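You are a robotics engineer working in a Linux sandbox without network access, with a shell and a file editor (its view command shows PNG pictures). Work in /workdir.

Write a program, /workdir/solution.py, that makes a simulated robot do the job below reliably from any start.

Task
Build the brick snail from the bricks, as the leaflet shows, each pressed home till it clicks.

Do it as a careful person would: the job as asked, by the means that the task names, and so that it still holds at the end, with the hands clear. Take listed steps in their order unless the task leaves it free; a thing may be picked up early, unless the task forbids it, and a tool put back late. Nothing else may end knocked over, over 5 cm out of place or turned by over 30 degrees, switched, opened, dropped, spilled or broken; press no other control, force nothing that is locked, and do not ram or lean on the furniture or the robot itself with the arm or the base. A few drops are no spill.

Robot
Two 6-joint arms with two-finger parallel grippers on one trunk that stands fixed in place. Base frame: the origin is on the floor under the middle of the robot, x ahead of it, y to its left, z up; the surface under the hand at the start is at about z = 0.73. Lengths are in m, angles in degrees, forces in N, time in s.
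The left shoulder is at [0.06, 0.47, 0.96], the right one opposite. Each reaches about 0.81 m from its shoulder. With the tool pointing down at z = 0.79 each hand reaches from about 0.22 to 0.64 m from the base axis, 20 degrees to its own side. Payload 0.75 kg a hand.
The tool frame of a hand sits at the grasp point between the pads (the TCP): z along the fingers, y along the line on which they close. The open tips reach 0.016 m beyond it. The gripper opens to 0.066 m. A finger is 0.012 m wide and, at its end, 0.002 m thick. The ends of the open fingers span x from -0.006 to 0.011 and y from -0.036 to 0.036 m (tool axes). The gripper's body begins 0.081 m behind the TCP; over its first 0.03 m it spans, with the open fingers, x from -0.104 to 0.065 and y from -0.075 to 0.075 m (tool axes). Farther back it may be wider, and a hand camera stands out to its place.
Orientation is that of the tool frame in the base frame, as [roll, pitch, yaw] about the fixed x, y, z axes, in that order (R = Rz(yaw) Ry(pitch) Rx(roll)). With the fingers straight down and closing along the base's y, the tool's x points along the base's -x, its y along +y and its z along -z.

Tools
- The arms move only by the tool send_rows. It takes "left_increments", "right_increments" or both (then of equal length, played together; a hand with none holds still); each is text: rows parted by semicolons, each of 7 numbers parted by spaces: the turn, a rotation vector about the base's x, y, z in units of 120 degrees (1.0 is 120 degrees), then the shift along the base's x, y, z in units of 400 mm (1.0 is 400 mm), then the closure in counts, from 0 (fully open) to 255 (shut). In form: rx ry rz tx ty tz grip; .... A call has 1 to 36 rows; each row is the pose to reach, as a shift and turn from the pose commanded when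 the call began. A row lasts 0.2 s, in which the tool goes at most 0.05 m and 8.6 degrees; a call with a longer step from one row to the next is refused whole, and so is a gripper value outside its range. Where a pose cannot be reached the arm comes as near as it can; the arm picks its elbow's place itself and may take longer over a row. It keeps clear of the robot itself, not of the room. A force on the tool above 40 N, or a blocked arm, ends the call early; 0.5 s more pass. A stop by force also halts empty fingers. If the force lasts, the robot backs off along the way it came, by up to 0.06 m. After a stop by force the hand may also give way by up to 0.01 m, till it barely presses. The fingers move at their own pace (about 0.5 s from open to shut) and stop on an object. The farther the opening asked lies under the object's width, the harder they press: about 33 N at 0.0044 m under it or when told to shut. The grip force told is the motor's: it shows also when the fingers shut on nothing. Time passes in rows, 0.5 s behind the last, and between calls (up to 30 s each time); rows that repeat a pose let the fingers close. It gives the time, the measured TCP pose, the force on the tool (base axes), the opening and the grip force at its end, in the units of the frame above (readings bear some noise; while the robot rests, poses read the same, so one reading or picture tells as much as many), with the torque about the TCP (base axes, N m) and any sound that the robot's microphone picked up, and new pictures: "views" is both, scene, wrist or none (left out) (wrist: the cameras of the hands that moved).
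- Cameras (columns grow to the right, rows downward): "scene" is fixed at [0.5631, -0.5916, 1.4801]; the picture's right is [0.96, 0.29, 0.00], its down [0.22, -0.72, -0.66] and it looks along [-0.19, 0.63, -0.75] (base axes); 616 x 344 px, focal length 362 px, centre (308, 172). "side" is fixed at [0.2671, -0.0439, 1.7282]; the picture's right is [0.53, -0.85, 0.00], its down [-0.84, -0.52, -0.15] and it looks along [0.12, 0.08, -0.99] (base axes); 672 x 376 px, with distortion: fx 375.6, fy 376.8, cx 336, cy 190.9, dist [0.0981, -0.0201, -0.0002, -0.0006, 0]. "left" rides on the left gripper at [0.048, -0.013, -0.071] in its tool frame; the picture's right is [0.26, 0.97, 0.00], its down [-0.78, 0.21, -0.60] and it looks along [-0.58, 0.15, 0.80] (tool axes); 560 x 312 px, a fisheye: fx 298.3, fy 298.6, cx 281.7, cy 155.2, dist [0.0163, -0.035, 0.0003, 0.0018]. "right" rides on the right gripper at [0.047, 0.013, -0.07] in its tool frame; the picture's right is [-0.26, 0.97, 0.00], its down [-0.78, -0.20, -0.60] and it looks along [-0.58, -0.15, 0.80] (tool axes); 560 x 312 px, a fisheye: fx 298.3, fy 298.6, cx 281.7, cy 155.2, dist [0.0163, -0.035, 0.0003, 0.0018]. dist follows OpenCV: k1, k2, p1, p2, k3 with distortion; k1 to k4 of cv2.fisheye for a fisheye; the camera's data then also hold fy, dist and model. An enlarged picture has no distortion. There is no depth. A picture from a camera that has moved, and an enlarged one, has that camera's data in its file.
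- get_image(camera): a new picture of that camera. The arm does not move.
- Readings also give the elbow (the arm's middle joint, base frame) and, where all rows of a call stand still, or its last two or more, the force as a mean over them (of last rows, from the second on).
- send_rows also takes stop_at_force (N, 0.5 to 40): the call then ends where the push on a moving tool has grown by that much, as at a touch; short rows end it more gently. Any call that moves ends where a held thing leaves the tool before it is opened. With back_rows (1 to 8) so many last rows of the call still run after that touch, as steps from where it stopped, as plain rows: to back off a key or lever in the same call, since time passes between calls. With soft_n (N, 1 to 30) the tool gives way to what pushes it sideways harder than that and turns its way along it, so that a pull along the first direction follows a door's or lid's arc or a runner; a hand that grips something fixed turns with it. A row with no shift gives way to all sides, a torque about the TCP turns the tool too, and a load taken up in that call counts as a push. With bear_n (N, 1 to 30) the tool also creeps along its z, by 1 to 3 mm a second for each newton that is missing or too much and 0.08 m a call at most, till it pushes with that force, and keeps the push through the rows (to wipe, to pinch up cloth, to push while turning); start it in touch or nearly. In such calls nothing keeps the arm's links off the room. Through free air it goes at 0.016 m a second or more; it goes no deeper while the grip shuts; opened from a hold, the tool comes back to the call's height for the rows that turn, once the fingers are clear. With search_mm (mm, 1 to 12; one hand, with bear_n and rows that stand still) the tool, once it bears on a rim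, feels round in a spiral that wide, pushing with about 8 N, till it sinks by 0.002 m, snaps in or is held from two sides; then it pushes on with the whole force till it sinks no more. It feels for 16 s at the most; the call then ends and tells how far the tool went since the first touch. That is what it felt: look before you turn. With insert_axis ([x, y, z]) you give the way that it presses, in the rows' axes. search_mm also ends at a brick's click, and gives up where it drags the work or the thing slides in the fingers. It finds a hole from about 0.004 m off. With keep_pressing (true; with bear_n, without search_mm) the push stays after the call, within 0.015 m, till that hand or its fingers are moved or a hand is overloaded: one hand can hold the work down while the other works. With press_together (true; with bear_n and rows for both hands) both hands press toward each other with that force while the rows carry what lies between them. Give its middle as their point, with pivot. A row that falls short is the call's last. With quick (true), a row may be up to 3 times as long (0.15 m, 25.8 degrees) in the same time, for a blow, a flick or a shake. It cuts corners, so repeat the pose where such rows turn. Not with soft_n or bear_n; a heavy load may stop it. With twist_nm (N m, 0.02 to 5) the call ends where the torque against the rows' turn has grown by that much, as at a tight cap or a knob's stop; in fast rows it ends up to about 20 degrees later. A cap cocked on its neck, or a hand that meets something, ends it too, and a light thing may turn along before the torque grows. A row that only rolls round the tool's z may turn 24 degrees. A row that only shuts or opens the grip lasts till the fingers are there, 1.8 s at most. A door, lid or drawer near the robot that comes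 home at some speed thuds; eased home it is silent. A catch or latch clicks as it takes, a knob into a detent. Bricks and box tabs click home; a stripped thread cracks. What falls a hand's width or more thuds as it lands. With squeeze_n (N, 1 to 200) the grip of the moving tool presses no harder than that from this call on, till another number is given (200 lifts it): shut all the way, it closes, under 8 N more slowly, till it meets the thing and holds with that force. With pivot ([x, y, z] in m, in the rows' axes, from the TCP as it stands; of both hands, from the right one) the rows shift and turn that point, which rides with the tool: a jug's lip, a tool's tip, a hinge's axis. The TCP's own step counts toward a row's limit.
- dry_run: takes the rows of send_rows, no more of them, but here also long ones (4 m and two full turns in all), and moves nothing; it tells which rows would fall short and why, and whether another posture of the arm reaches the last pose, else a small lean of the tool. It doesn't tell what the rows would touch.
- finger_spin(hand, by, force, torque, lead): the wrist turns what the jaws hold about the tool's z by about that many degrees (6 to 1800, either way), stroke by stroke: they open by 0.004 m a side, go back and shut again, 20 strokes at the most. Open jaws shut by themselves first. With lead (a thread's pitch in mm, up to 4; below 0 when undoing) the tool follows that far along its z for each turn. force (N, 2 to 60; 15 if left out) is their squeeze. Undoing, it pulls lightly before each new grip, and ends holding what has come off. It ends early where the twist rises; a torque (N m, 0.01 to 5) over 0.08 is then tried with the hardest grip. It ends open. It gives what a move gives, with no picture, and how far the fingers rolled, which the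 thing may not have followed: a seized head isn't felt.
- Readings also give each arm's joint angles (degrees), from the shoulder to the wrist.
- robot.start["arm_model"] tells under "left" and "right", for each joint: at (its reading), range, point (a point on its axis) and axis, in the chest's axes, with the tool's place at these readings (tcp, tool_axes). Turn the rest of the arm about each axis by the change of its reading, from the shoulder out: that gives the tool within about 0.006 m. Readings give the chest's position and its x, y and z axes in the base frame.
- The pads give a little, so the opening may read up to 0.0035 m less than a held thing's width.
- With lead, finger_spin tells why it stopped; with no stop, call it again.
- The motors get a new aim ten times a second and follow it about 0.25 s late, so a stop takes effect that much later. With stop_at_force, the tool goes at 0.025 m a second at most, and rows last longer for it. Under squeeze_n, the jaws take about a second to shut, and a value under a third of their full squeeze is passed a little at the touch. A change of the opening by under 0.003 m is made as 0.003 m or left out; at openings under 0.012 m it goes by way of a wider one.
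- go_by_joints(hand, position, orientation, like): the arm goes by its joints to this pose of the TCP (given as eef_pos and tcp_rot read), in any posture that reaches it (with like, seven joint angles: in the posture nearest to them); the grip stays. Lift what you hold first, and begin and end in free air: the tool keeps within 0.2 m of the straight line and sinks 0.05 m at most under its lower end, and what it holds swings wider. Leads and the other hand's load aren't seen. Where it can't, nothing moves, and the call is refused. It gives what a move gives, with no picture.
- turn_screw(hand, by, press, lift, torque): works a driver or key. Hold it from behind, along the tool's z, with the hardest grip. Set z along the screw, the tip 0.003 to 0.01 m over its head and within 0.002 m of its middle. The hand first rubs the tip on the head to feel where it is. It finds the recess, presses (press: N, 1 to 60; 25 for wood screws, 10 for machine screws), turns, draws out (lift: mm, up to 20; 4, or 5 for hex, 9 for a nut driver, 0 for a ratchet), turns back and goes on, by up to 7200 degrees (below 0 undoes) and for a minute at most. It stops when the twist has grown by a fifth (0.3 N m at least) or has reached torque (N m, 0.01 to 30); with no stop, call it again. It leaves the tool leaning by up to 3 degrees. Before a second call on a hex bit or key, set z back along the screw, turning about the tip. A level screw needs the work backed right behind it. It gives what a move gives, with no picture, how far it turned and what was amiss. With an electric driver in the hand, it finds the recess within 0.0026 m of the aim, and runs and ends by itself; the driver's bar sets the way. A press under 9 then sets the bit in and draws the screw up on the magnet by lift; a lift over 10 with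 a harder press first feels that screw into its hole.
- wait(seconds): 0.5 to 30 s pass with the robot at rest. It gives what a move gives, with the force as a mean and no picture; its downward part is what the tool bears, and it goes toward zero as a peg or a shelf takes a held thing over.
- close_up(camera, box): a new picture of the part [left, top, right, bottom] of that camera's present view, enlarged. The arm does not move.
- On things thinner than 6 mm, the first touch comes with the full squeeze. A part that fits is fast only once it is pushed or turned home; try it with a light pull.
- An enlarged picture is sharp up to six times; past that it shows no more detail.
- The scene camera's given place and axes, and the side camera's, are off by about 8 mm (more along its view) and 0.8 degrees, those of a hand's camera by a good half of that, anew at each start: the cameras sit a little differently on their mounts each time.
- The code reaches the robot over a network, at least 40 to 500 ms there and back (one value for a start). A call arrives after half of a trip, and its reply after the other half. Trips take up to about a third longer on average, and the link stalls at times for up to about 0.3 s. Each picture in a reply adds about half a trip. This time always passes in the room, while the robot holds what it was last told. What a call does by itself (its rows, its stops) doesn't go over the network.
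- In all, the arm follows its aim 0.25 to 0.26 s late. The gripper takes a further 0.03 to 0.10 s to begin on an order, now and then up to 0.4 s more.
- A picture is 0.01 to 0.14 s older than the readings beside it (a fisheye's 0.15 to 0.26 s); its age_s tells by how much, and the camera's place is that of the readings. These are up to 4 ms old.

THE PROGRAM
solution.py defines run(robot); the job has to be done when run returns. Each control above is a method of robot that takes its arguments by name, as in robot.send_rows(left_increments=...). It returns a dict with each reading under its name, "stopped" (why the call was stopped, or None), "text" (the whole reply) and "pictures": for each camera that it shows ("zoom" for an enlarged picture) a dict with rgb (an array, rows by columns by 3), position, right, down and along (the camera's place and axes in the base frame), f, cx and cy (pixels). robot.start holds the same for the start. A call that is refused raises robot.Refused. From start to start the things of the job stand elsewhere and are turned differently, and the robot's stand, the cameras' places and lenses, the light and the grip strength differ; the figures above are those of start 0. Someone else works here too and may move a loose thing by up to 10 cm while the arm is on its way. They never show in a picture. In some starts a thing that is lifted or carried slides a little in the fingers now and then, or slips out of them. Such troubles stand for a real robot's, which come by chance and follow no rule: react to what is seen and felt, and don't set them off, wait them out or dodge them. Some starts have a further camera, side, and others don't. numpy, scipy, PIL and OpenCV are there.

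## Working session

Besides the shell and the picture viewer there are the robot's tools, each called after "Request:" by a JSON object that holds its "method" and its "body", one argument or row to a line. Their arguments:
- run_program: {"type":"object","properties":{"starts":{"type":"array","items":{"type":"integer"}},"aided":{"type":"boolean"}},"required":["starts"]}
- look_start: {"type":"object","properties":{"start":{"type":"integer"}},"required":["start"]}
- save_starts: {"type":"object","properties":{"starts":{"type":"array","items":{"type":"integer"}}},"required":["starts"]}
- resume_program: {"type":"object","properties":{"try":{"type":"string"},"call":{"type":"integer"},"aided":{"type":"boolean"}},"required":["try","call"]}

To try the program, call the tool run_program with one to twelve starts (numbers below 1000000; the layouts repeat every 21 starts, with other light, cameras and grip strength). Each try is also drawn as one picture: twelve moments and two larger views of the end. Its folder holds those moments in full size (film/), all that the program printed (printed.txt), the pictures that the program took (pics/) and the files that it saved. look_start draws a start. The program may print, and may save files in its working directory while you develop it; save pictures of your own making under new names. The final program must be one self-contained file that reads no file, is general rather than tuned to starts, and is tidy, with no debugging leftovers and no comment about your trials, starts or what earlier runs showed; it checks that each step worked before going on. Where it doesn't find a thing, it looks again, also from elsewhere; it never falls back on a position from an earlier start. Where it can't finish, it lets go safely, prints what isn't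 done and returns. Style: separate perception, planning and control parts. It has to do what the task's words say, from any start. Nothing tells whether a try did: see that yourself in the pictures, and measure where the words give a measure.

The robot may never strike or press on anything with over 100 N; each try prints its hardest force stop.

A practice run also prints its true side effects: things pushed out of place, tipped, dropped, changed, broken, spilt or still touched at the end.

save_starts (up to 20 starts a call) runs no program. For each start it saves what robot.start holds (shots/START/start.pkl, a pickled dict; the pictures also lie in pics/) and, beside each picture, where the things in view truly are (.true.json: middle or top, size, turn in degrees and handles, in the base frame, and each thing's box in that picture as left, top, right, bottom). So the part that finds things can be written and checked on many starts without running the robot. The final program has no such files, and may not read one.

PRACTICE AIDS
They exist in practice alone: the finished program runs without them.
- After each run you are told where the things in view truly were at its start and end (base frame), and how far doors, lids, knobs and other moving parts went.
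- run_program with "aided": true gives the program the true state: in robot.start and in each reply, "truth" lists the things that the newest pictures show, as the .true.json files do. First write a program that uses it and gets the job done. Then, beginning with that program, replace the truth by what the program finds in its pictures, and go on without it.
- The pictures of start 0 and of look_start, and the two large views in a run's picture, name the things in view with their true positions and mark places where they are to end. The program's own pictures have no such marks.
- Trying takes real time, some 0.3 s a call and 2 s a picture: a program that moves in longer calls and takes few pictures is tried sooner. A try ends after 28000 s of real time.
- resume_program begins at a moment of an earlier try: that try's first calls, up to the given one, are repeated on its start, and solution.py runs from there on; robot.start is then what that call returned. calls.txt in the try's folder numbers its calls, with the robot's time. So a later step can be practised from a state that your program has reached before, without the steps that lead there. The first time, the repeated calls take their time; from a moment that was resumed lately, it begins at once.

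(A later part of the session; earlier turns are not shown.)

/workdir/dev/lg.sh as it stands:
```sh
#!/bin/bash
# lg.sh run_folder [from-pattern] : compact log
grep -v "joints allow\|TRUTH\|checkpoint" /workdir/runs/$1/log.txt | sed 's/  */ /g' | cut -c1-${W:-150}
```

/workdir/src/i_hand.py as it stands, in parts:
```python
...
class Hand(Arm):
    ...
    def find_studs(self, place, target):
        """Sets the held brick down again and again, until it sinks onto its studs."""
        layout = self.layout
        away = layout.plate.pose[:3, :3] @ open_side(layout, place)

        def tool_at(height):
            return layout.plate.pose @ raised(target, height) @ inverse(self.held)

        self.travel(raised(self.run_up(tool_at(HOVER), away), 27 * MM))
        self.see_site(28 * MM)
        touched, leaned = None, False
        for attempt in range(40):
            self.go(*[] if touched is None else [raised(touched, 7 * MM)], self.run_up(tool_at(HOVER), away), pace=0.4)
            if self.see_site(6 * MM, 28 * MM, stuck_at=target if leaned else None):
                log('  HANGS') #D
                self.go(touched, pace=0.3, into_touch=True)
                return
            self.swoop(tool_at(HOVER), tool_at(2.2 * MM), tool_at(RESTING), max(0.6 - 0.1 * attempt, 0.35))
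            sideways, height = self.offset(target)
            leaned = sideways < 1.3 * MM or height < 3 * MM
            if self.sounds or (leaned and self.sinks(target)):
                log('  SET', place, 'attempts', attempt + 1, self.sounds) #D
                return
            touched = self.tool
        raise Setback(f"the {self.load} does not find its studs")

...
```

Request:
{"method": "run_program", "body": {
  "starts": [3,9,12,4,6,10],
  "aided": true
}}

```text
start 3: the program crashed; ended at 1302 s after 878 calls; force stops 3, the hardest at 40 N; side effects: snail is still touched; picture: runs/026_start3/film.png
truly, at the start (base frame, m): green base plate middle [0.522, 0.095, 0.735], turned -103.0 degrees; yellow two-by-two sloped brick middle [0.446, -0.209, 0.742], turned 150.0 degrees; yellow two-by-four brick middle [0.305, 0.237, 0.742], turned -2.0 degrees; yellow two-by-four brick middle [0.288, -0.066, 0.742], turned -57.0 degrees; red two-by-three brick middle [0.312, 0.176, 0.742], turned -71.0 degrees; white two-by-three brick middle [0.261, -0.212, 0.742], turned 31.0 degrees; yellow two-by-two brick middle [0.612, 0.256, 0.742], turned -157.0 degrees; white two-by-two brick middle [0.443, 0.289, 0.742], turned 110.0 degrees; blue two-by-four brick middle [0.364, -0.168, 0.742], turned -161.0 degrees; red two-by-two sloped brick middle [0.507, -0.285, 0.742], turned 68.0 degrees; white two-by-two brick middle [0.404, -0.066, 0.742], turned -26.0 degrees; red two-by-two sloped brick middle [0.309, 0.293, 0.742], turned -166.0 degrees; yellow two-by-three brick middle [0.4, 0.073, 0.742], turned -169.0 degrees; black round brick middle [0.361, 0.01, 0.742], turned -18.0 degrees; black round brick middle [0.26, 0.317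, 0.742], turned 56.0 degrees; sticker middle [0.431, 0.475, 0.805], turned -90.0 degrees
truly, at the end (base frame, m): green base plate middle [0.493, 0.075, 0.735], turned -119.0 degrees; yellow two-by-two sloped brick middle [0.462, 0.019, 0.748], turned -119.0 degrees; yellow two-by-four brick middle [0.516, 0.117, 0.748], turned -119.0 degrees; yellow two-by-four brick middle [0.485, 0.061, 0.748], turned -119.0 degrees; red two-by-three brick middle [0.473, 0.04, 0.767], turned -119.0 degrees; white two-by-three brick middle [0.496, 0.082, 0.767], turned 61.0 degrees; yellow two-by-two brick middle [0.523, 0.131, 0.767], turned 61.0 degrees; white two-by-two brick middle [0.469, 0.033, 0.786], turned 61.0 degrees; blue two-by-four brick middle [0.493, 0.075, 0.786], turned -119.0 degrees; red two-by-two sloped brick middle [0.507, -0.285, 0.742], turned 68.0 degrees; white two-by-two brick middle [0.491, 0.059, 0.811], turned -124.0 degrees; red two-by-two sloped brick middle [0.469, 0.033, 0.806], turned -119.0 degrees; yellow two-by-three brick middle [0.316, 0.075, 0.742], turned -160.0 degrees; black round brick middle [0.361, 0.01, 0.742], turned -18.0 degrees; black round brick middle [0.26, 0.317, 0.742], turned 56.0 degrees; brick snail leaflet middle [0.724, -0.013, 0.863], turned -90.0 degrees
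truly, parts that move: gift box right front ear turns from 90 (shut) to 0 (open) degrees: -0 at the start, -0 to -0 on the way, -0 at the end
Traceback (most recent call last):
  File "solution.py", line 1620, in run
    _run(robot)
    ~~~~^^^^^^^
  File "solution.py", line 1549, in run
    job.build()
    ~~~~~~~~~^^
  File "solution.py", line 1534, in build
    self.add(place)
    ~~~~~~~~^^^^^^^
  File "solution.py", line 1499, in add
    hand.set_brick(place)
    ~~~~~~~~~~~~~~^^^^^^^
  File "solution.py", line 1387, in set_brick
    self.find_studs(place, targets[0][1])
    ~~~~~~~~~~~~~~~^^^^^^^^^^^^^^^^^^^^^^
  File "solution.py", line 1346, in find_studs
    self.swoop(tool_at(HOVER), tool_at(2.2 * MM), tool_at(RESTING), max(0.6 - 0.1 * attempt, 0.35))
    ~~~~~~~~~~^^^^^^^^^^^^^^^^^^^^^^^^^^^^^^^^^^^^^^^^^^^^^^^^^^^^^^^^^^^^^^^^^^^^^^^^^^^^^^^^^^^^^
  File "solution.py", line 1089, in swoop
    if self._send(list(path + self.give.sag(end) + lead * self.give.play(end))):
       ~~~~~~~~~~^^^^^^^^^^^^^^^^^^^^^^^^^^^^^^^^^^^^^^^^^^^^^^^^^^^^^^^^^^^^^^
  File "solution.py", line 1001, in _send
    reply = self._listen(self.robot.send_rows(**{self.side + "_increments": text}, views="none"))
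                         ~~~~~~~~~~~~~~~~~~~~^^^^^^^^^^^^^^^^^^^^^^^^^^^^^^^^^^^^^^^^^^^^^^^^^^^
Refused: row 1 steps farther than a row can; nothing moved

start 9: the program ran to its end; ended at 806 s after 632 calls; force stops 0; side effects: none; picture: runs/026_start9/film.png
truly, at the start (base frame, m): green base plate middle [0.491, 0.038, 0.735], turned 164.0 degrees; yellow two-by-two sloped brick middle [0.328, 0.11, 0.742], turned -66.0 degrees; yellow two-by-four brick middle [0.406, 0.21, 0.742], turned -171.0 degrees; yellow two-by-four brick middle [0.56, -0.16, 0.742], turned -83.0 degrees; red two-by-three brick middle [0.446, -0.164, 0.742], turned 129.0 degrees; white two-by-three brick middle [0.329, -0.237, 0.742], turned 76.0 degrees; yellow two-by-two brick middle [0.39, 0.348, 0.742], turned 86.0 degrees; white two-by-two brick middle [0.316, 0.285, 0.742], turned 132.0 degrees; blue two-by-four brick middle [0.446, -0.332, 0.742], turned 7.0 degrees; red two-by-two sloped brick middle [0.373, -0.096, 0.742], turned -90.0 degrees; white two-by-two brick middle [0.569, -0.277, 0.742], turned -33.0 degrees; red two-by-two sloped brick middle [0.578, 0.162, 0.742], turned -3.0 degrees; yellow two-by-three brick middle [0.332, 0.205, 0.742], turned -179.0 degrees; black round brick middle [0.625, 0.3, 0.742], turned 143.0 degrees; black round brick middle [0.324, 0.043, 0.742], turned -162.0 degrees; sticker middle [0.481, 0.425, 0.805], turned -90.0 degrees
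truly, at the end (base frame, m): green base plate middle [0.41, 0.143, 0.735], turned 175.0 degrees; yellow two-by-two sloped brick middle [0.474, 0.137, 0.748], turned -5.0 degrees; yellow two-by-four brick middle [0.362, 0.147, 0.748], turned 175.0 degrees; yellow two-by-four brick middle [0.426, 0.142, 0.748], turned -5.0 degrees; red two-by-three brick middle [0.45, 0.139, 0.767], turned 175.0 degrees; white two-by-three brick middle [0.402, 0.144, 0.767], turned 175.0 degrees; yellow two-by-two brick middle [0.346, 0.149, 0.767], turned 85.0 degrees; white two-by-two brick middle [0.458, 0.139, 0.786], turned 175.0 degrees; blue two-by-four brick middle [0.41, 0.143, 0.787], turned 175.0 degrees; red two-by-two sloped brick middle [0.458, 0.139, 0.806], turned -5.0 degrees; white two-by-two brick middle [0.426, 0.142, 0.806], turned -5.0 degrees; red two-by-two sloped brick middle [0.394, 0.145, 0.806], turned 175.0 degrees; yellow two-by-three brick middle [0.338, 0.15, 0.786], turned 175.0 degrees; black round brick middle [0.322, 0.143, 0.806], turned 83.0 degrees; black round brick middle [0.323, 0.159, 0.806], turned 167.0 degrees; sticker middle [0.481, 0.425, 0.805], turned -90.0 degrees
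truly, parts that move: gift box right front ear turns from 90 (shut) to 0 (open) degrees: -0 at the start, -0 to -0 on the way, -0 at the end; gift box front wall turns from 90 (shut) to 0 (open) degrees: 0 at the start, 0 to 0 on the way, 0 at the end

start 12: the program ran to its end; ended at 858 s after 633 calls; force stops 0; side effects: none; picture: runs/026_start12/film.png
truly, at the start (base frame, m): green base plate middle [0.401, 0.106, 0.735], turned -69.0 degrees; yellow two-by-two sloped brick middle [0.336, -0.122, 0.742], turned 124.0 degrees; yellow two-by-four brick middle [0.363, 0.335, 0.742], turned 91.0 degrees; yellow two-by-four brick middle [0.324, -0.196, 0.742], turned -109.0 degrees; red two-by-three brick middle [0.264, 0.286, 0.742], turned -26.0 degrees; white two-by-three brick middle [0.647, -0.234, 0.742], turned -59.0 degrees; yellow two-by-two brick middle [0.281, 0.355, 0.742], turned -135.0 degrees; white two-by-two brick middle [0.543, 0.056, 0.742], turned 102.0 degrees; blue two-by-four brick middle [0.513, -0.14, 0.742], turned 126.0 degrees; red two-by-two sloped brick middle [0.531, -0.237, 0.742], turned -58.0 degrees; white two-by-two brick middle [0.27, -0.273, 0.742], turned -70.0 degrees; red two-by-two sloped brick middle [0.276, 0.12, 0.742], turned -75.0 degrees; yellow two-by-three brick middle [0.511, 0.27, 0.742], turned 22.0 degrees; black round brick middle [0.575, 0.186, 0.742], turned 137.0 degrees; black round brick middle [0.426, 0.322, 0.742], turned 4.0 degrees; sticker middle [0.431, 0.475, 0.805], turned -90.0 degrees
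truly, at the end (base frame, m): green base plate middle [0.384, 0.126, 0.735], turned -70.0 degrees; yellow two-by-two sloped brick middle [0.406, 0.066, 0.748], turned -70.0 degrees; yellow two-by-four brick middle [0.367, 0.171, 0.748], turned 110.0 degrees; yellow two-by-four brick middle [0.39, 0.111, 0.748], turned -70.0 degrees; red two-by-three brick middle [0.398, 0.089, 0.767], turned -70.0 degrees; white two-by-three brick middle [0.381, 0.134, 0.767], turned -70.0 degrees; yellow two-by-two brick middle [0.362, 0.186, 0.767], turned -160.0 degrees; white two-by-two brick middle [0.401, 0.081, 0.786], turned 110.0 degrees; blue two-by-four brick middle [0.384, 0.126, 0.787], turned 110.0 degrees; red two-by-two sloped brick middle [0.379, 0.141, 0.806], turned 110.0 degrees; white two-by-two brick middle [0.39, 0.111, 0.806], turned -70.0 degrees; red two-by-two sloped brick middle [0.4, 0.081, 0.806], turned -70.0 degrees; yellow two-by-three brick middle [0.359, 0.194, 0.786], turned -70.0 degrees; black round brick middle [0.346, 0.206, 0.806], turned -172.0 degrees; black round brick middle [0.361, 0.212, 0.806], turned 48.0 degrees; sticker middle [0.431, 0.475, 0.805], turned -90.0 degrees
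truly, parts that move: gift box right front ear turns from 90 (shut) to 0 (open) degrees: -0 at the start, -0 to -0 on the way, -0 at the end

start 4: the program ran to its end; ended at 162 s after 89 calls; force stops 0; side effects: none; picture: runs/026_start4/film.png
truly, at the start (base frame, m): green base plate middle [0.376, 0.054, 0.735], turned -174.0 degrees; yellow two-by-two sloped brick middle [0.56, -0.191, 0.742], turned 169.0 degrees; yellow two-by-four brick middle [0.285, 0.218, 0.742], turned -114.0 degrees; yellow two-by-four brick middle [0.467, -0.167, 0.742], turned -63.0 degrees; red two-by-three brick middle [0.436, 0.179, 0.742], turned 162.0 degrees; white two-by-three brick middle [0.469, -0.379, 0.742], turned -157.0 degrees; yellow two-by-two brick middle [0.401, 0.256, 0.742], turned -135.0 degrees; white two-by-two brick middle [0.475, -0.057, 0.742], turned 38.0 degrees; blue two-by-four brick middle [0.528, -0.289, 0.742], turned 101.0 degrees; red two-by-two sloped brick middle [0.299, -0.051, 0.742], turned 9.0 degrees; white two-by-two brick middle [0.429, -0.317, 0.742], turned -57.0 degrees; red two-by-two sloped brick middle [0.59, 0.178, 0.742], turned -174.0 degrees; yellow two-by-three brick middle [0.537, 0.017, 0.742], turned 61.0 degrees; black round brick middle [0.357, -0.068, 0.742], turned -45.0 degrees; black round brick middle [0.389, -0.128, 0.742], turned 82.0 degrees; sticker middle [0.431, 0.375, 0.805], turned -90.0 degrees
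truly, at the end (base frame, m): green base plate middle [0.353, 0.154, 0.735], turned 171.0 degrees; yellow two-by-two sloped brick middle [0.56, -0.191, 0.742], turned 169.0 degrees; yellow two-by-four brick middle [0.305, 0.162, 0.748], turned -9.0 degrees; yellow two-by-four brick middle [0.326, 0.165, 0.771], turned 80.0 degrees; red two-by-three brick middle [0.437, 0.205, 0.742], turned 171.0 degrees; white two-by-three brick middle [0.469, -0.379, 0.742], turned -157.0 degrees; yellow two-by-two brick middle [0.401, 0.256, 0.742], turned -135.0 degrees; white two-by-two brick middle [0.475, -0.057, 0.742], turned 38.0 degrees; blue two-by-four brick middle [0.528, -0.289, 0.742], turned 101.0 degrees; red two-by-two sloped brick middle [0.299, -0.051, 0.742], turned 9.0 degrees; white two-by-two brick middle [0.429, -0.317, 0.742], turned -57.0 degrees; red two-by-two sloped brick middle [0.59, 0.178, 0.742], turned -174.0 degrees; yellow two-by-three brick middle [0.537, 0.017, 0.742], turned 61.0 degrees; black round brick middle [0.357, -0.068, 0.742], turned -45.0 degrees; black round brick middle [0.389, -0.128, 0.742], turned 82.0 degrees; sticker middle [0.431, 0.375, 0.805], turned -90.0 degrees
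truly, parts that move: gift box front wall turns from 90 (shut) to 0 (open) degrees: 0 at the start, 0 to 0 on the way, 0 at the end
Not finished: the yellow 2x4 brick could not be set

start 6: the program ran to its end; ended at 164 s after 121 calls; force stops 0; side effects: none; picture: runs/026_start6/film.png
truly, at the start (base frame, m): green base plate middle [0.381, -0.056, 0.735], turned 100.0 degrees; yellow two-by-two sloped brick middle [0.495, -0.076, 0.742], turned 85.0 degrees; yellow two-by-four brick middle [0.544, 0.161, 0.742], turned -85.0 degrees; yellow two-by-four brick middle [0.509, -0.185, 0.742], turned 110.0 degrees; red two-by-three brick middle [0.252, 0.104, 0.742], turned 93.0 degrees; white two-by-three brick middle [0.32, -0.261, 0.742], turned 125.0 degrees; yellow two-by-two brick middle [0.286, 0.27, 0.742], turned 24.0 degrees; white two-by-two brick middle [0.368, 0.102, 0.742], turned 63.0 degrees; blue two-by-four brick middle [0.228, -0.233, 0.742], turned 34.0 degrees; red two-by-two sloped brick middle [0.39, -0.213, 0.742], turned 95.0 degrees; white two-by-two brick middle [0.251, -0.311, 0.742], turned 26.0 degrees; red two-by-two sloped brick middle [0.374, 0.164, 0.742], turned -60.0 degrees; yellow two-by-three brick middle [0.407, 0.3, 0.742], turned -5.0 degrees; black round brick middle [0.259, 0.368, 0.742], turned 141.0 degrees; black round brick middle [0.253, -0.03, 0.742], turned 122.0 degrees; sticker middle [0.381, 0.425, 0.805], turned -90.0 degrees
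truly, at the end (base frame, m): green base plate middle [0.385, -0.084, 0.735], turned 100.0 degrees; yellow two-by-two sloped brick middle [0.495, -0.076, 0.742], turned 85.0 degrees; yellow two-by-four brick middle [0.544, 0.161, 0.742], turned -85.0 degrees; yellow two-by-four brick middle [0.275, -0.134, 0.742], turned 60.0 degrees; red two-by-three brick middle [0.252, 0.104, 0.742], turned 93.0 degrees; white two-by-three brick middle [0.32, -0.261, 0.742], turned 125.0 degrees; yellow two-by-two brick middle [0.286, 0.27, 0.742], turned 24.0 degrees; white two-by-two brick middle [0.368, 0.102, 0.742], turned 63.0 degrees; blue two-by-four brick middle [0.228, -0.233, 0.742], turned 34.0 degrees; red two-by-two sloped brick middle [0.39, -0.213, 0.742], turned 95.0 degrees; white two-by-two brick middle [0.251, -0.311, 0.742], turned 26.0 degrees; red two-by-two sloped brick middle [0.374, 0.164, 0.742], turned -60.0 degrees; yellow two-by-three brick middle [0.407, 0.3, 0.742], turned -5.0 degrees; black round brick middle [0.259, 0.368, 0.742], turned 141.0 degrees; black round brick middle [0.253, -0.03, 0.742], turned 122.0 degrees; sticker middle [0.381, 0.425, 0.805], turned -90.0 degrees
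truly, parts that move: gift box front wall turns from 90 (shut) to 0 (open) degrees: 0 at the start, 0 to 0 on the way, 0 at the end
Not finished: the yellow 2x4 brick could not be set

start 10: the program ran to its end; ended at 551 s after 191 calls; force stops 0; side effects: none; picture: runs/026_start10/film.png
truly, at the start (base frame, m): green base plate middle [0.36, -0.075, 0.735], turned -84.0 degrees; yellow two-by-two sloped brick middle [0.473, -0.109, 0.742], turned -15.0 degrees; yellow two-by-four brick middle [0.514, 0.079, 0.742], turned -151.0 degrees; yellow two-by-four brick middle [0.284, -0.292, 0.742], turned -48.0 degrees; red two-by-three brick middle [0.326, 0.122, 0.742], turned -169.0 degrees; white two-by-three brick middle [0.543, -0.245, 0.742], turned 129.0 degrees; yellow two-by-two brick middle [0.544, -0.029, 0.742], turned -89.0 degrees; white two-by-two brick middle [0.405, 0.321, 0.742], turned 128.0 degrees; blue two-by-four brick middle [0.401, -0.23, 0.742], turned 78.0 degrees; red two-by-two sloped brick middle [0.538, -0.118, 0.742], turned -174.0 degrees; white two-by-two brick middle [0.464, -0.277, 0.742], turned -147.0 degrees; red two-by-two sloped brick middle [0.513, 0.169, 0.742], turned -111.0 degrees; yellow two-by-three brick middle [0.339, 0.222, 0.742], turned -69.0 degrees; black round brick middle [0.396, 0.235, 0.742], turned -158.0 degrees; black round brick middle [0.49, 0.295, 0.742], turned -104.0 degrees; sticker middle [0.431, 0.425, 0.805], turned -90.0 degrees
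truly, at the end (base frame, m): green base plate middle [0.356, -0.079, 0.735], turned -85.0 degrees; yellow two-by-two sloped brick middle [0.473, -0.109, 0.742], turned -15.0 degrees; yellow two-by-four brick middle [0.329, -0.259, 0.742], turned -177.0 degrees; yellow two-by-four brick middle [0.36, -0.127, 0.748], turned 95.0 degrees; red two-by-three brick middle [0.326, 0.122, 0.742], turned -169.0 degrees; white two-by-three brick middle [0.543, -0.245, 0.742], turned 129.0 degrees; yellow two-by-two brick middle [0.544, -0.029, 0.742], turned -89.0 degrees; white two-by-two brick middle [0.405, 0.321, 0.742], turned 128.0 degrees; blue two-by-four brick middle [0.401, -0.23, 0.742], turned 78.0 degrees; red two-by-two sloped brick middle [0.538, -0.118, 0.742], turned -174.0 degrees; white two-by-two brick middle [0.464, -0.277, 0.742], turned -147.0 degrees; red two-by-two sloped brick middle [0.513, 0.169, 0.742], turned -111.0 degrees; yellow two-by-three brick middle [0.339, 0.222, 0.742], turned -69.0 degrees; black round brick middle [0.396, 0.235, 0.742], turned -158.0 degrees; black round brick middle [0.49, 0.295, 0.742], turned -104.0 degrees; sticker middle [0.431, 0.425, 0.805], turned -90.0 degrees
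truly, parts that move: gift box right front ear turns from 90 (shut) to 0 (open) degrees: -0 at the start, -0 to -0 on the way, -0 at the end
Not finished: the yellow 2x4 brick could not be set
```

```bash
cd /workdir; for s in 4 6 10 3; do echo "#### $s"; dev/lg.sh 026_start$s | grep "=====\|SETBACK\|SET \|SITE\|RELAY\|PICK\|mount\|HANGS\|TOP\|MEND\|STOP" | cut -c1-110; done; for s in 9 12; do dev/lg.sh 026_start$s | grep "SETBACK\|SET \|HANGS\|TOP\|MEND\|STOP\|FINAL" | sed 's/heard: //;s/brick//;s/attempts//' | tr '\n' ';'; echo; done
```

```text
#### 4
===== yellow 2x4 brick
SITE [0.06 0.47 0.96] [ 0.0 0.0 0.0 | 0.0 0.0 0.0]
 mount 0.6056938682605825 [ 0.047 -0.014 -0.07 ]
PICK yellow 2x4 brick [0.285 0.218] 0.28 0.0476
 SET yellow 2x4 brick attempts 3 heard: click
===== yellow 2x4 brick
 mount 0.5701341227756762 [ 0.044 0.02 -0.074]
RELAY yellow 2x4 brick [ 0.467 -0.167] right 1.56 0.0476 lean [ 0.5 -0. ]
PICK yellow 2x4 brick [0.326 0.163] 0.23 0.0476
SETBACK the yellow 2x4 brick is not where it was seen
SETBACK no loose yellow 2x4 brick is to be seen
SETBACK no loose yellow 2x4 brick is to be seen
#### 6
===== yellow 2x4 brick
SITE [ 0.06 -0.47 0.96] [ 0.0 -30.0 0.0 | 0.0 0.0 0.0]
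 mount 0.5652633085832421 [ 0.04 0.013 -0.062]
SETBACK the fingers do not get down to the green 2x12 plate
SITE [ 0.06 -0.47 0.96] [ 0.0 -30.0 0.0 | 0.0 0.0 0.0]
PICK yellow 2x4 brick [ 0.508 -0.186] 0.29 0.0476
SETBACK the plate is not where it was seen
PICK yellow 2x4 brick [ 0.273 -0.136] 0.12 0.0476
SETBACK the plate is not where it was seen
#### 10
===== yellow 2x4 brick
SITE [ 0.06 -0.47 0.96] [ 0.0 0.0 0.0 | 0.0 0.0 0.0]
 mount 0.6039999263112176 [ 0.044 0.012 -0.074]
PICK yellow 2x4 brick [ 0.284 -0.292] 0.29 0.0476
 SET yellow 2x4 brick attempts 3 heard: click
===== yellow 2x4 brick
RELAY yellow 2x4 brick [0.514 0.079] right 8.22 0.05160000000000001 lean [-0.604 -0.342]
SETBACK the fingers do not get down to the yellow 2x4 brick
RELAY yellow 2x4 brick [0.514 0.079] right 8.22 0.05160000000000001 lean [-0.604 -0.342]
PICK yellow 2x4 brick [ 0.329 -0.236] 0.16 0.0476
SETBACK the fingers do not get down to the yellow 2x4 brick
PICK yellow 2x4 brick [ 0.324 -0.248] 0.22 0.0476
SETBACK the fingers do not get down to the yellow 2x4 brick
#### 3
===== yellow 2x4 brick
SITE [0.06 0.47 0.96] [ -45.0 45.0 0.0 | 0.0 0.0 -15.0]
 mount 0.638250418363516 [ 0.049 -0.012 -0.081]
RELAY yellow 2x3 brick [0.4 0.073] left 0.06 0.0636 lean [0. 0.]
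PICK yellow 2x4 brick [0.305 0.237] 0.72 0.041600000000000005
 STOPPED stopped in row 7 (left hand): the force on the tool passed its limit at 40 N (the readings are from a
SETBACK the yellow 2x4 brick does not find its studs
PICK yellow 2x4 brick [0.375 0.24 ] 0.18 0.0476
 SET yellow 2x4 brick attempts 5 heard: click
===== yellow 2x4 brick
PICK yellow 2x4 brick [ 0.288 -0.066] 1.47 0.0476
 SET yellow 2x4 brick attempts 1 heard: click
===== yellow 2x2 slope
 mount 0.5951170656385711 [ 0.047 0.012 -0.075]
RELAY yellow 2x2 slope [ 0.446 -0.209] right 0.14 0.0476 lean [-0. 0.]
PICK yellow 2x2 slope [ 0.277 -0.014] 0.49 0.0476
SETBACK the fingers do not get down to the yellow 2x2 slope
PICK yellow 2x2 slope [ 0.281 -0.019] 0.49 0.0476
 SET yellow 2x2 slope attempts 1 heard: click
===== red 2x3 brick
PICK red 2x3 brick [0.312 0.177] 0.21 0.0476
 SET red 2x3 brick attempts 4 heard: click
===== white 2x3 brick
RELAY white 2x3 brick [ 0.261 -0.212] right 0.05 0.0476 lean [0. 0.]
SETBACK the white 2x3 brick is not where it was seen
RELAY white 2x3 brick [ 0.325 -0.265] right 0.00 0.0476 lean [0. 0.]
PICK white 2x3 brick [ 0.289 -0.012] 0.21 0.0476
 SET white 2x3 brick attempts 5 heard: click
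===== yellow 2x2 brick
RELAY yellow 2x2 brick [0.612 0.256] left 0.43 0.0476 lean [-0.174 0. ]
SETBACK the fingers do not get down to the yellow 2x2 brick
RELAY yellow 2x2 brick [0.612 0.256] left 0.43 0.0476 lean [-0.174 0. ]
PICK yellow 2x2 brick [0.559 0.253] 0.19 0.0476
 SET yellow 2x2 brick attempts 12 heard: click
===== blue 2x4 brick
RELAY blue 2x4 brick [ 0.364 -0.168] right 0.06 0.0476 lean [-0. 0.]
PICK blue 2x4 brick [ 0.289 -0.014] 0.20 0.0476
 SET blue 2x4 brick attempts 10 heard: click
===== white 2x2 brick
PICK white 2x2 brick [0.442 0.29 ] 0.26 0.0476
 STOPPED stopped in row 7 (left hand): the force on the tool passed its limit at 40 N (the readings are from a
 SET white 2x2 brick attempts 4 heard: click
===== red 2x2 slope
PICK red 2x2 slope [0.309 0.293] 0.64 0.0476
 STOPPED stopped in row 12 (left hand): the force on the tool passed its limit at 40 N (the readings are from 
 SET red 2x2 slope attempts 12 heard: click
===== white 2x2 brick
RELAY white 2x2 brick [ 0.404 -0.066] right 0.03 0.0476 lean [0. 0.]
PICK white 2x2 brick [0.306 0.001] 0.22 0.0476
SETBACK the yellow 2x2 slope is not where it was seen; SET yellow 2x4   4 click; SET yellow 2x4   2 click; SET yellow 2x2 slope  2 click; SET red 2x3   1 click; SET white 2x3   1 click; SET yellow 2x2   1 click; SET blue 2x4   1 click; SET white 2x2   1 click; SET red 2x2 slope  1 click; SET white 2x2   3 click; SET red 2x2 slope  1 click; SET yellow 2x3   4 click; SET black round  5 ; SET black round  3 ;FINAL ;
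 SET yellow 2x4   3 click; SET yellow 2x4   2 click; SET yellow 2x2 slope  6 click; SET red 2x3   2 click; SET white 2x3   2 click; SET yellow 2x2   2 click; SET blue 2x4   1 click; SET white 2x2   4 click; SET red 2x2 slope  3 click; SET white 2x2   1 click; SET red 2x2 slope  3 click; SET yellow 2x3   3 click; SET black round  5 ; SET black round  2 ;FINAL ;
```

```bash
cd /workdir; dev/lg.sh 026_start4 | sed -n '30,75p' | grep -v " pic "; echo; dev/lg.sh 026_start6 | grep -v " pic " | head -70
```

```text
 go [ -2.4 2.0 -2.0 | 0.5 1.2 -0.2] t 49 w 0.0304 [-2.5, 3.3, 1.5]
 held 0.72 n332 [ -0.0 -0.1 0.0 | 0.2 -0.0 0.0]
 sight plate 12 rise 0 0.67 0.76 n756 [ -0.1 0.3 0.3 | -0.1 0.1 0.1]
 REL [ -1.0 2.3 5.0 | 0.5 -0.4 -0.0]
 go [ -0.5 0.5 -0.2 | 0.1 0.2 -0.3] t 54 w 0.0304 [4.1, -7.0, -2.8]
 held 0.72 n333 [ -0.0 0.0 0.0 | -0.1 0.0 -0.0]
 sight plate 12 rise 0 0.67 0.76 n748 [ 0.0 -0.1 -0.1 | 0.0 0.1 -0.0]
 REL [ 0.0 1.4 4.9 | 0.0 -0.2 -0.2]
 go [ -1.3 0.8 -0.3 | 0.4 -0.1 -0.1] t 58 w 0.0304 [4.5, -7.7, -4.3]
 held 0.71 n333 [ 0.0 0.0 0.0 | -0.0 0.0 0.0]
 sight plate 12 rise 0 0.66 0.76 n750 [ 0.3 -0.3 0.3 | -0.0 -0.0 0.1]
 REL [ -0.9 0.5 3.7 | -0.2 0.2 0.0]
 SOUND heard: click
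 push 30 [7.0, -8.2, 35.2] xyz [334.762 49.316 762.817] w 0.0304
 SET yellow 2x4 brick attempts 3 heard: click
 push 0 [-0.1, -0.3, -0.7] xyz [334.259 49.713 763.017] w 0.0304
 go [ 0.2 -0.4 1.5 | -0.2 -0.1 0.1] t 68 w 0.0394 [0.9, -1.0, -3.9]
 sight plate 12 rise 0 0.71 0.79 n1604 [ -0.4 1.1 0.1 | -0.1 0.0 -0.1]
 sight plate 12 rise 0 0.71 0.79 n1604 [ 0.0 -0.0 -0.0 | 0.0 0.1 0.0]
 misfit yellow 2x4 brick 0.79 n394 [ -0.0 0.1 0.2 | 0.3 0.2 0.0]
===== yellow 2x4 brick
 go [ -0.1 -1.3 -0.0 | -0.3 -0.1 0.1] t 75 w 0.0655 [4.5, -0.7, -0.2]
 go [ -0.9 -1.2 -3.4 | -0.3 0.2 -0.2] t 79 w 0.0659 [-3.2, -1.0, -2.0]
 go [ 0.6 1.1 -1.9 | -0.2 0.1 -0.4] t 83 w 0.0659 [-3.7, -0.6, 0.6]
 go [ -0.8 0.6 -3.0 | -0.3 0.4 -0.1] t 86 w 0.0659 [5.8, 1.5, -2.0]
 go [ 0.3 0.7 -2.1 | -0.2 0.2 0.1] t 88 w 0.0659 [-0.2, -0.3, -3.4]
 mount 0.5701341227756762 [ 0.044 0.02 -0.074]
 sight brick 3 rise 0 0.70 0.80 n312 [ 6.5 -1.6 -1.4 | -1.9 -1.7 0.3]
RELAY yellow 2x4 brick [ 0.467 -0.167] right 1.56 0.0476 lean [ 0.5 -0. ]
 go [ 0.3 2.6 -1.0 | 0.2 -0.5 -0.3] t 96 w 0.048 [-4.3, -5.1, 1.1]
 sight brick 4 rise 0 0.77 0.87 n332 [ -6.3 3.9 -2.2 | 0.1 0.3 -0.1]
 go [ -1.2 0.6 -4.0 | -0.3 -0.0 0.0] t 98 w 0.048 [-0.8, -2.2, 2.0]
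 sight brick 4 rise 0 0.72 0.83 n373 [ 0.1 -0.1 0.3 | -0.1 0.6 -0.0]
 go [ 3.3 3.9 2.2 | 0.5 -0.8 0.1] t 99 w 0.048 [-1.4, -2.1, 2.9]
 go [ -0.2 0.6 -4.8 | -0.2 -0.2 0.5] t 100 w 0.048 [4.8, 6.4, -3.8]
 go [ -1.4 1.2 -1.0 | 0.4 -0.2 0.1] t 102 w 0.048 [-4.9, -5.0, 1.9]
 go [ 0.0 -0.8 -0.8 | -0.4 -0.0 -0.0] t 103 w 0.048 [3.5, 5.2, -3.3]
 go [ 1.9 -0.2 -0.4 | -0.2 0.2 -0.2] t 104 w 0.048 [-3.4, -5.3, 1.8]
 go [ 0.1 0.4 -0.9 | -0.4 -0.1 0.2] t 105 w 0.048 [6.3, 5.8, -2.9]

 go [ 3.3 -1.0 -2.2 | 0.2 0.0 0.0] t 3 w 0.0661 [3.7, -0.7, 1.5]
 go [ 1.5 -4.2 -3.6 | -0.4 0.5 -0.4] t 6 w 0.0661 [-1.5, -2.3, -1.2]
 go [ 1.7 0.4 -0.8 | -0.1 0.3 0.0] t 9 w 0.0661 [4.1, 0.9, 1.9]
 go [ 1.2 5.3 -2.6 | -0.1 0.4 0.1] t 12 w 0.0661 [-1.7, 3.0, -1.3]
===== yellow 2x4 brick
SITE [ 0.06 -0.47 0.96] [ 0.0 -30.0 0.0 | 0.0 0.0 0.0]
 go [ 1.0 -0.2 -6.1 | -0.4 0.2 -0.3] t 15 w 0.0661 [-3.7, -0.5, -1.2]
 go [ 1.0 -1.6 -2.3 | -0.1 -0.2 -0.2] t 19 w 0.0661 [-3.6, -2.4, 0.9]
 go [ 1.9 1.2 -0.4 | -0.2 -0.1 -0.0] t 22 w 0.0661 [-2.0, -1.5, -1.1]
 go [ 0.7 0.0 -1.8 | -0.3 -0.1 -0.4] t 23 w 0.0661 [2.3, 2.2, -1.9]
 mount 0.5652633085832421 [ 0.04 0.013 -0.062]
 sight slope 2 rise 0 0.77 0.86 n142 [ 6.3 3.0 -2.5 | -0.9 -1.4 0.7]
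 plate grasp 2.4431873645778825 [ 0.0 0.0 23.4 | 0.0 0.0 90.0]
 go [ -1.5 1.2 -3.1 | -0.5 0.2 0.2] t 27 w 0.0301 [-4.0, -5.3, 0.4]
 sight plate 12 rise 0 0.74 0.82 n1115 [ 1.5 4.9 1.4 | -0.0 -0.5 0.2]
 go [ -0.4 -1.3 -5.6 | -0.7 0.5 -0.1] t 28 w 0.0301 [-4.8, -6.4, 1.6]
 sight plate 12 rise 0 0.73 0.83 n851 [ -0.7 -3.8 -3.1 | -0.1 -0.0 0.4]
 go [ 0.1 1.9 -0.5 | -0.1 -0.1 -0.0] t 30 w 0.0301 [3.4, 5.2, -2.0]
 go [ -1.1 -2.2 -7.5 | -0.5 0.4 -0.2] t 31 w 0.0301 [5.1, 6.6, -3.4]
 go [ 1.0 4.0 3.1 | 0.2 -0.4 0.0] t 32 w 0.0301 [-2.5, -3.2, 2.1]
 go [ -0.5 -2.4 -3.2 | -0.5 0.2 0.2] t 33 w 0.0301 [5.4, 7.2, -3.8]
 go [ -0.1 -1.5 0.4 | -0.2 0.1 0.4] t 34 w 0.0301 [-4.5, -6.2, 0.7]
 go [ 0.9 0.9 3.0 | -0.0 0.0 0.3] t 35 w 0.0302 [-4.3, -5.8, 9.1]
 go [ -0.7 -0.5 -3.3 | -0.1 0.1 0.3] t 36 w 0.0301 [4.9, 5.9, -3.4]
 go [ 0.6 -1.9 -3.8 | -0.3 0.6 0.2] t 37 w 0.0301 [5.5, 7.0, -4.1]
 go [ -1.5 -1.3 -1.9 | -0.3 0.1 0.2] t 38 w 0.0301 [-3.6, -5.3, 1.9]
 go [ -0.6 -2.7 -1.0 | -0.0 0.4 0.2] t 39 w 0.0301 [5.8, 8.0, -3.2]
 go [ -1.1 -0.8 -1.6 | -0.2 0.3 -0.2] t 40 w 0.0301 [-5.1, -5.4, 2.2]
 go [ 0.3 -0.4 -2.5 | 0.0 0.1 0.1] t 41 w 0.0301 [5.1, 6.9, -3.1]
 go [ 0.1 -2.0 -2.3 | -0.0 0.1 0.1] t 42 w 0.0301 [-4.9, -5.4, 1.2]
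 go [ 0.6 -1.7 -2.6 | -0.1 0.1 -0.1] t 43 w 0.0301 [5.1, 6.9, -2.9]
 go [ 0.8 0.7 -0.7 | 0.1 -0.0 0.1] t 44 w 0.0301 [-3.9, -5.9, 2.0]
 go [ 0.4 0.5 3.4 | 0.1 0.1 -0.2] t 45 w 0.0302 [0.1, 1.5, 10.6]
 go [ 0.4 0.7 -0.1 | 0.1 -0.0 -0.2] t 46 w 0.0301 [3.9, 4.4, -3.4]
 go [ -0.7 -0.2 3.3 | 0.0 0.2 -0.1] t 47 w 0.0302 [-5.0, -6.7, 12.8]
 go [ 0.5 1.3 -2.8 | 0.4 -0.2 -0.1] t 48 w 0.0301 [3.9, 6.3, -3.1]
 go [ 1.7 -1.5 -3.9 | 0.2 0.0 -0.3] t 49 w 0.0301 [5.7, 5.3, -3.9]
 go [ -0.1 0.3 -4.0 | -0.0 0.0 -0.2] t 50 w 0.0301 [-5.0, -6.1, 1.0]
 go [ 0.8 -0.8 -1.7 | 0.1 -0.2 0.1] t 51 w 0.0301 [5.8, 6.2, -3.9]
 go [ 1.2 0.2 -1.6 | 0.1 -0.1 0.4] t 52 w 0.0301 [-5.3, -5.5, 1.2]
 go [ 0.3 -0.6 -1.5 | 0.2 0.3 -0.2] t 53 w 0.0301 [3.8, 6.8, -3.0]
 go [ -0.3 0.4 -1.8 | 0.0 0.2 -0.1] t 54 w 0.0301 [-4.7, -5.9, 1.6]
 go [ -0.3 -0.3 0.9 | 0.2 -0.1 -0.2] t 55 w 0.0301 [5.7, 7.0, -2.5]
 go [ 0.2 -0.4 1.4 | -0.1 -0.1 -0.1] t 56 w 0.0301 [-4.8, -5.9, 1.3]
 go [ 1.6 1.4 3.5 | 0.2 -0.3 -0.2] t 57 w 0.0301 [0.1, -1.9, 7.2]
SETBACK the fingers do not get down to the green 2x12 plate
 go [ -1.3 -0.5 -2.1 | -0.1 -0.7 -0.1] t 61 w 0.0301 [4.6, 1.5, 1.2]
 go [ -2.1 8.5 -6.2 | -0.1 0.4 0.1] t 64 w 0.0301 [-1.1, 3.6, -1.4]
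SITE [ 0.06 -0.47 0.96] [ 0.0 -30.0 0.0 | 0.0 0.0 0.0]
 go [ -3.2 0.4 -4.3 | -0.4 0.4 -0.5] t 68 w 0.0301 [-3.7, -1.1, -0.2]
 plate grasp 2.442915904368792 [ 0.0 0.0 23.4 | 0.0 0.0 90.0]
 go [ 0.8 0.0 -0.1 | 0.4 -0.0 -0.3] t 72 w 0.0301 [-4.7, -5.9, 1.8]
 sight plate 12 rise 0 0.74 0.83 n1155 [ 1.3 3.6 2.1 | 0.4 -0.1 0.3]
 go [ 0.8 -0.9 0.5 | -0.0 0.1 -0.2] t 74 w 0.0301 [-3.0, -2.4, 1.9]
 sight plate 12 rise 0 0.73 0.83 n858 [ -0.7 -2.7 2.3 | -0.1 -0.2 -0.1]
 go [ 0.0 -0.9 0.0 | -0.1 0.2 -0.0] t 76 w 0.0301 [2.8, 4.9, -0.4]
 go [ 0.2 -0.9 0.2 | -0.1 0.2 -0.2] t 77 w 0.0301 [-2.5, -2.0, 1.9]
 shut 0.0245 32.7
 go [ 0.5 -0.7 -0.0 | -0.1 -0.1 -0.1] t 79 w 0.0245 [5.6, 7.2, -3.8]
 go [ 0.4 -0.6 1.0 | -0.1 0.0 -0.1] t 80 w 0.0245 [-4.9, -5.7, 2.9]
 go [ 1.2 0.2 1.3 | 0.3 -0.0 0.2] t 84 w 0.0293 [2.1, 2.8, -3.1]
 sight plate 12 rise 0 0.74 0.83 n934 [ -0.6 -1.1 3.6 | -0.0 0.1 0.1]
PICK yellow 2x4 brick [ 0.508 -0.186] 0.29 0.0476
 go [ 0.7 0.1 0.5 | -0.0 -0.7 -0.1] t 89 w 0.0473 [-7.1, -4.2, 0.7]
 sight brick 4 rise 0 0.63 0.78 n361 [ -5.7 2.9 -4.4 | 0.1 0.8 0.4]
 go [ 0.9 -0.7 1.2 | 0.0 -0.9 0.1] t 91 w 0.0473 [1.0, 0.7, 1.8]
 sight brick 4 rise 0 0.60 0.78 n361 [ -1.0 1.2 -2.1 | 0.1 0.3 -0.3]
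 go [ -0.7 -2.7 0.2 | -0.2 -0.7 -0.0] t 92 w 0.0473 [-5.8, -4.1, 2.1]
 go [ -0.6 1.2 -1.0 | 0.4 -0.6 -0.0] t 93 w 0.0473 [6.6, 4.7, -4.2]
 go [ -2.1 1.7 -1.2 | 0.1 -0.6 0.1] t 94 w 0.0473 [-6.0, -4.5, 1.3]
```

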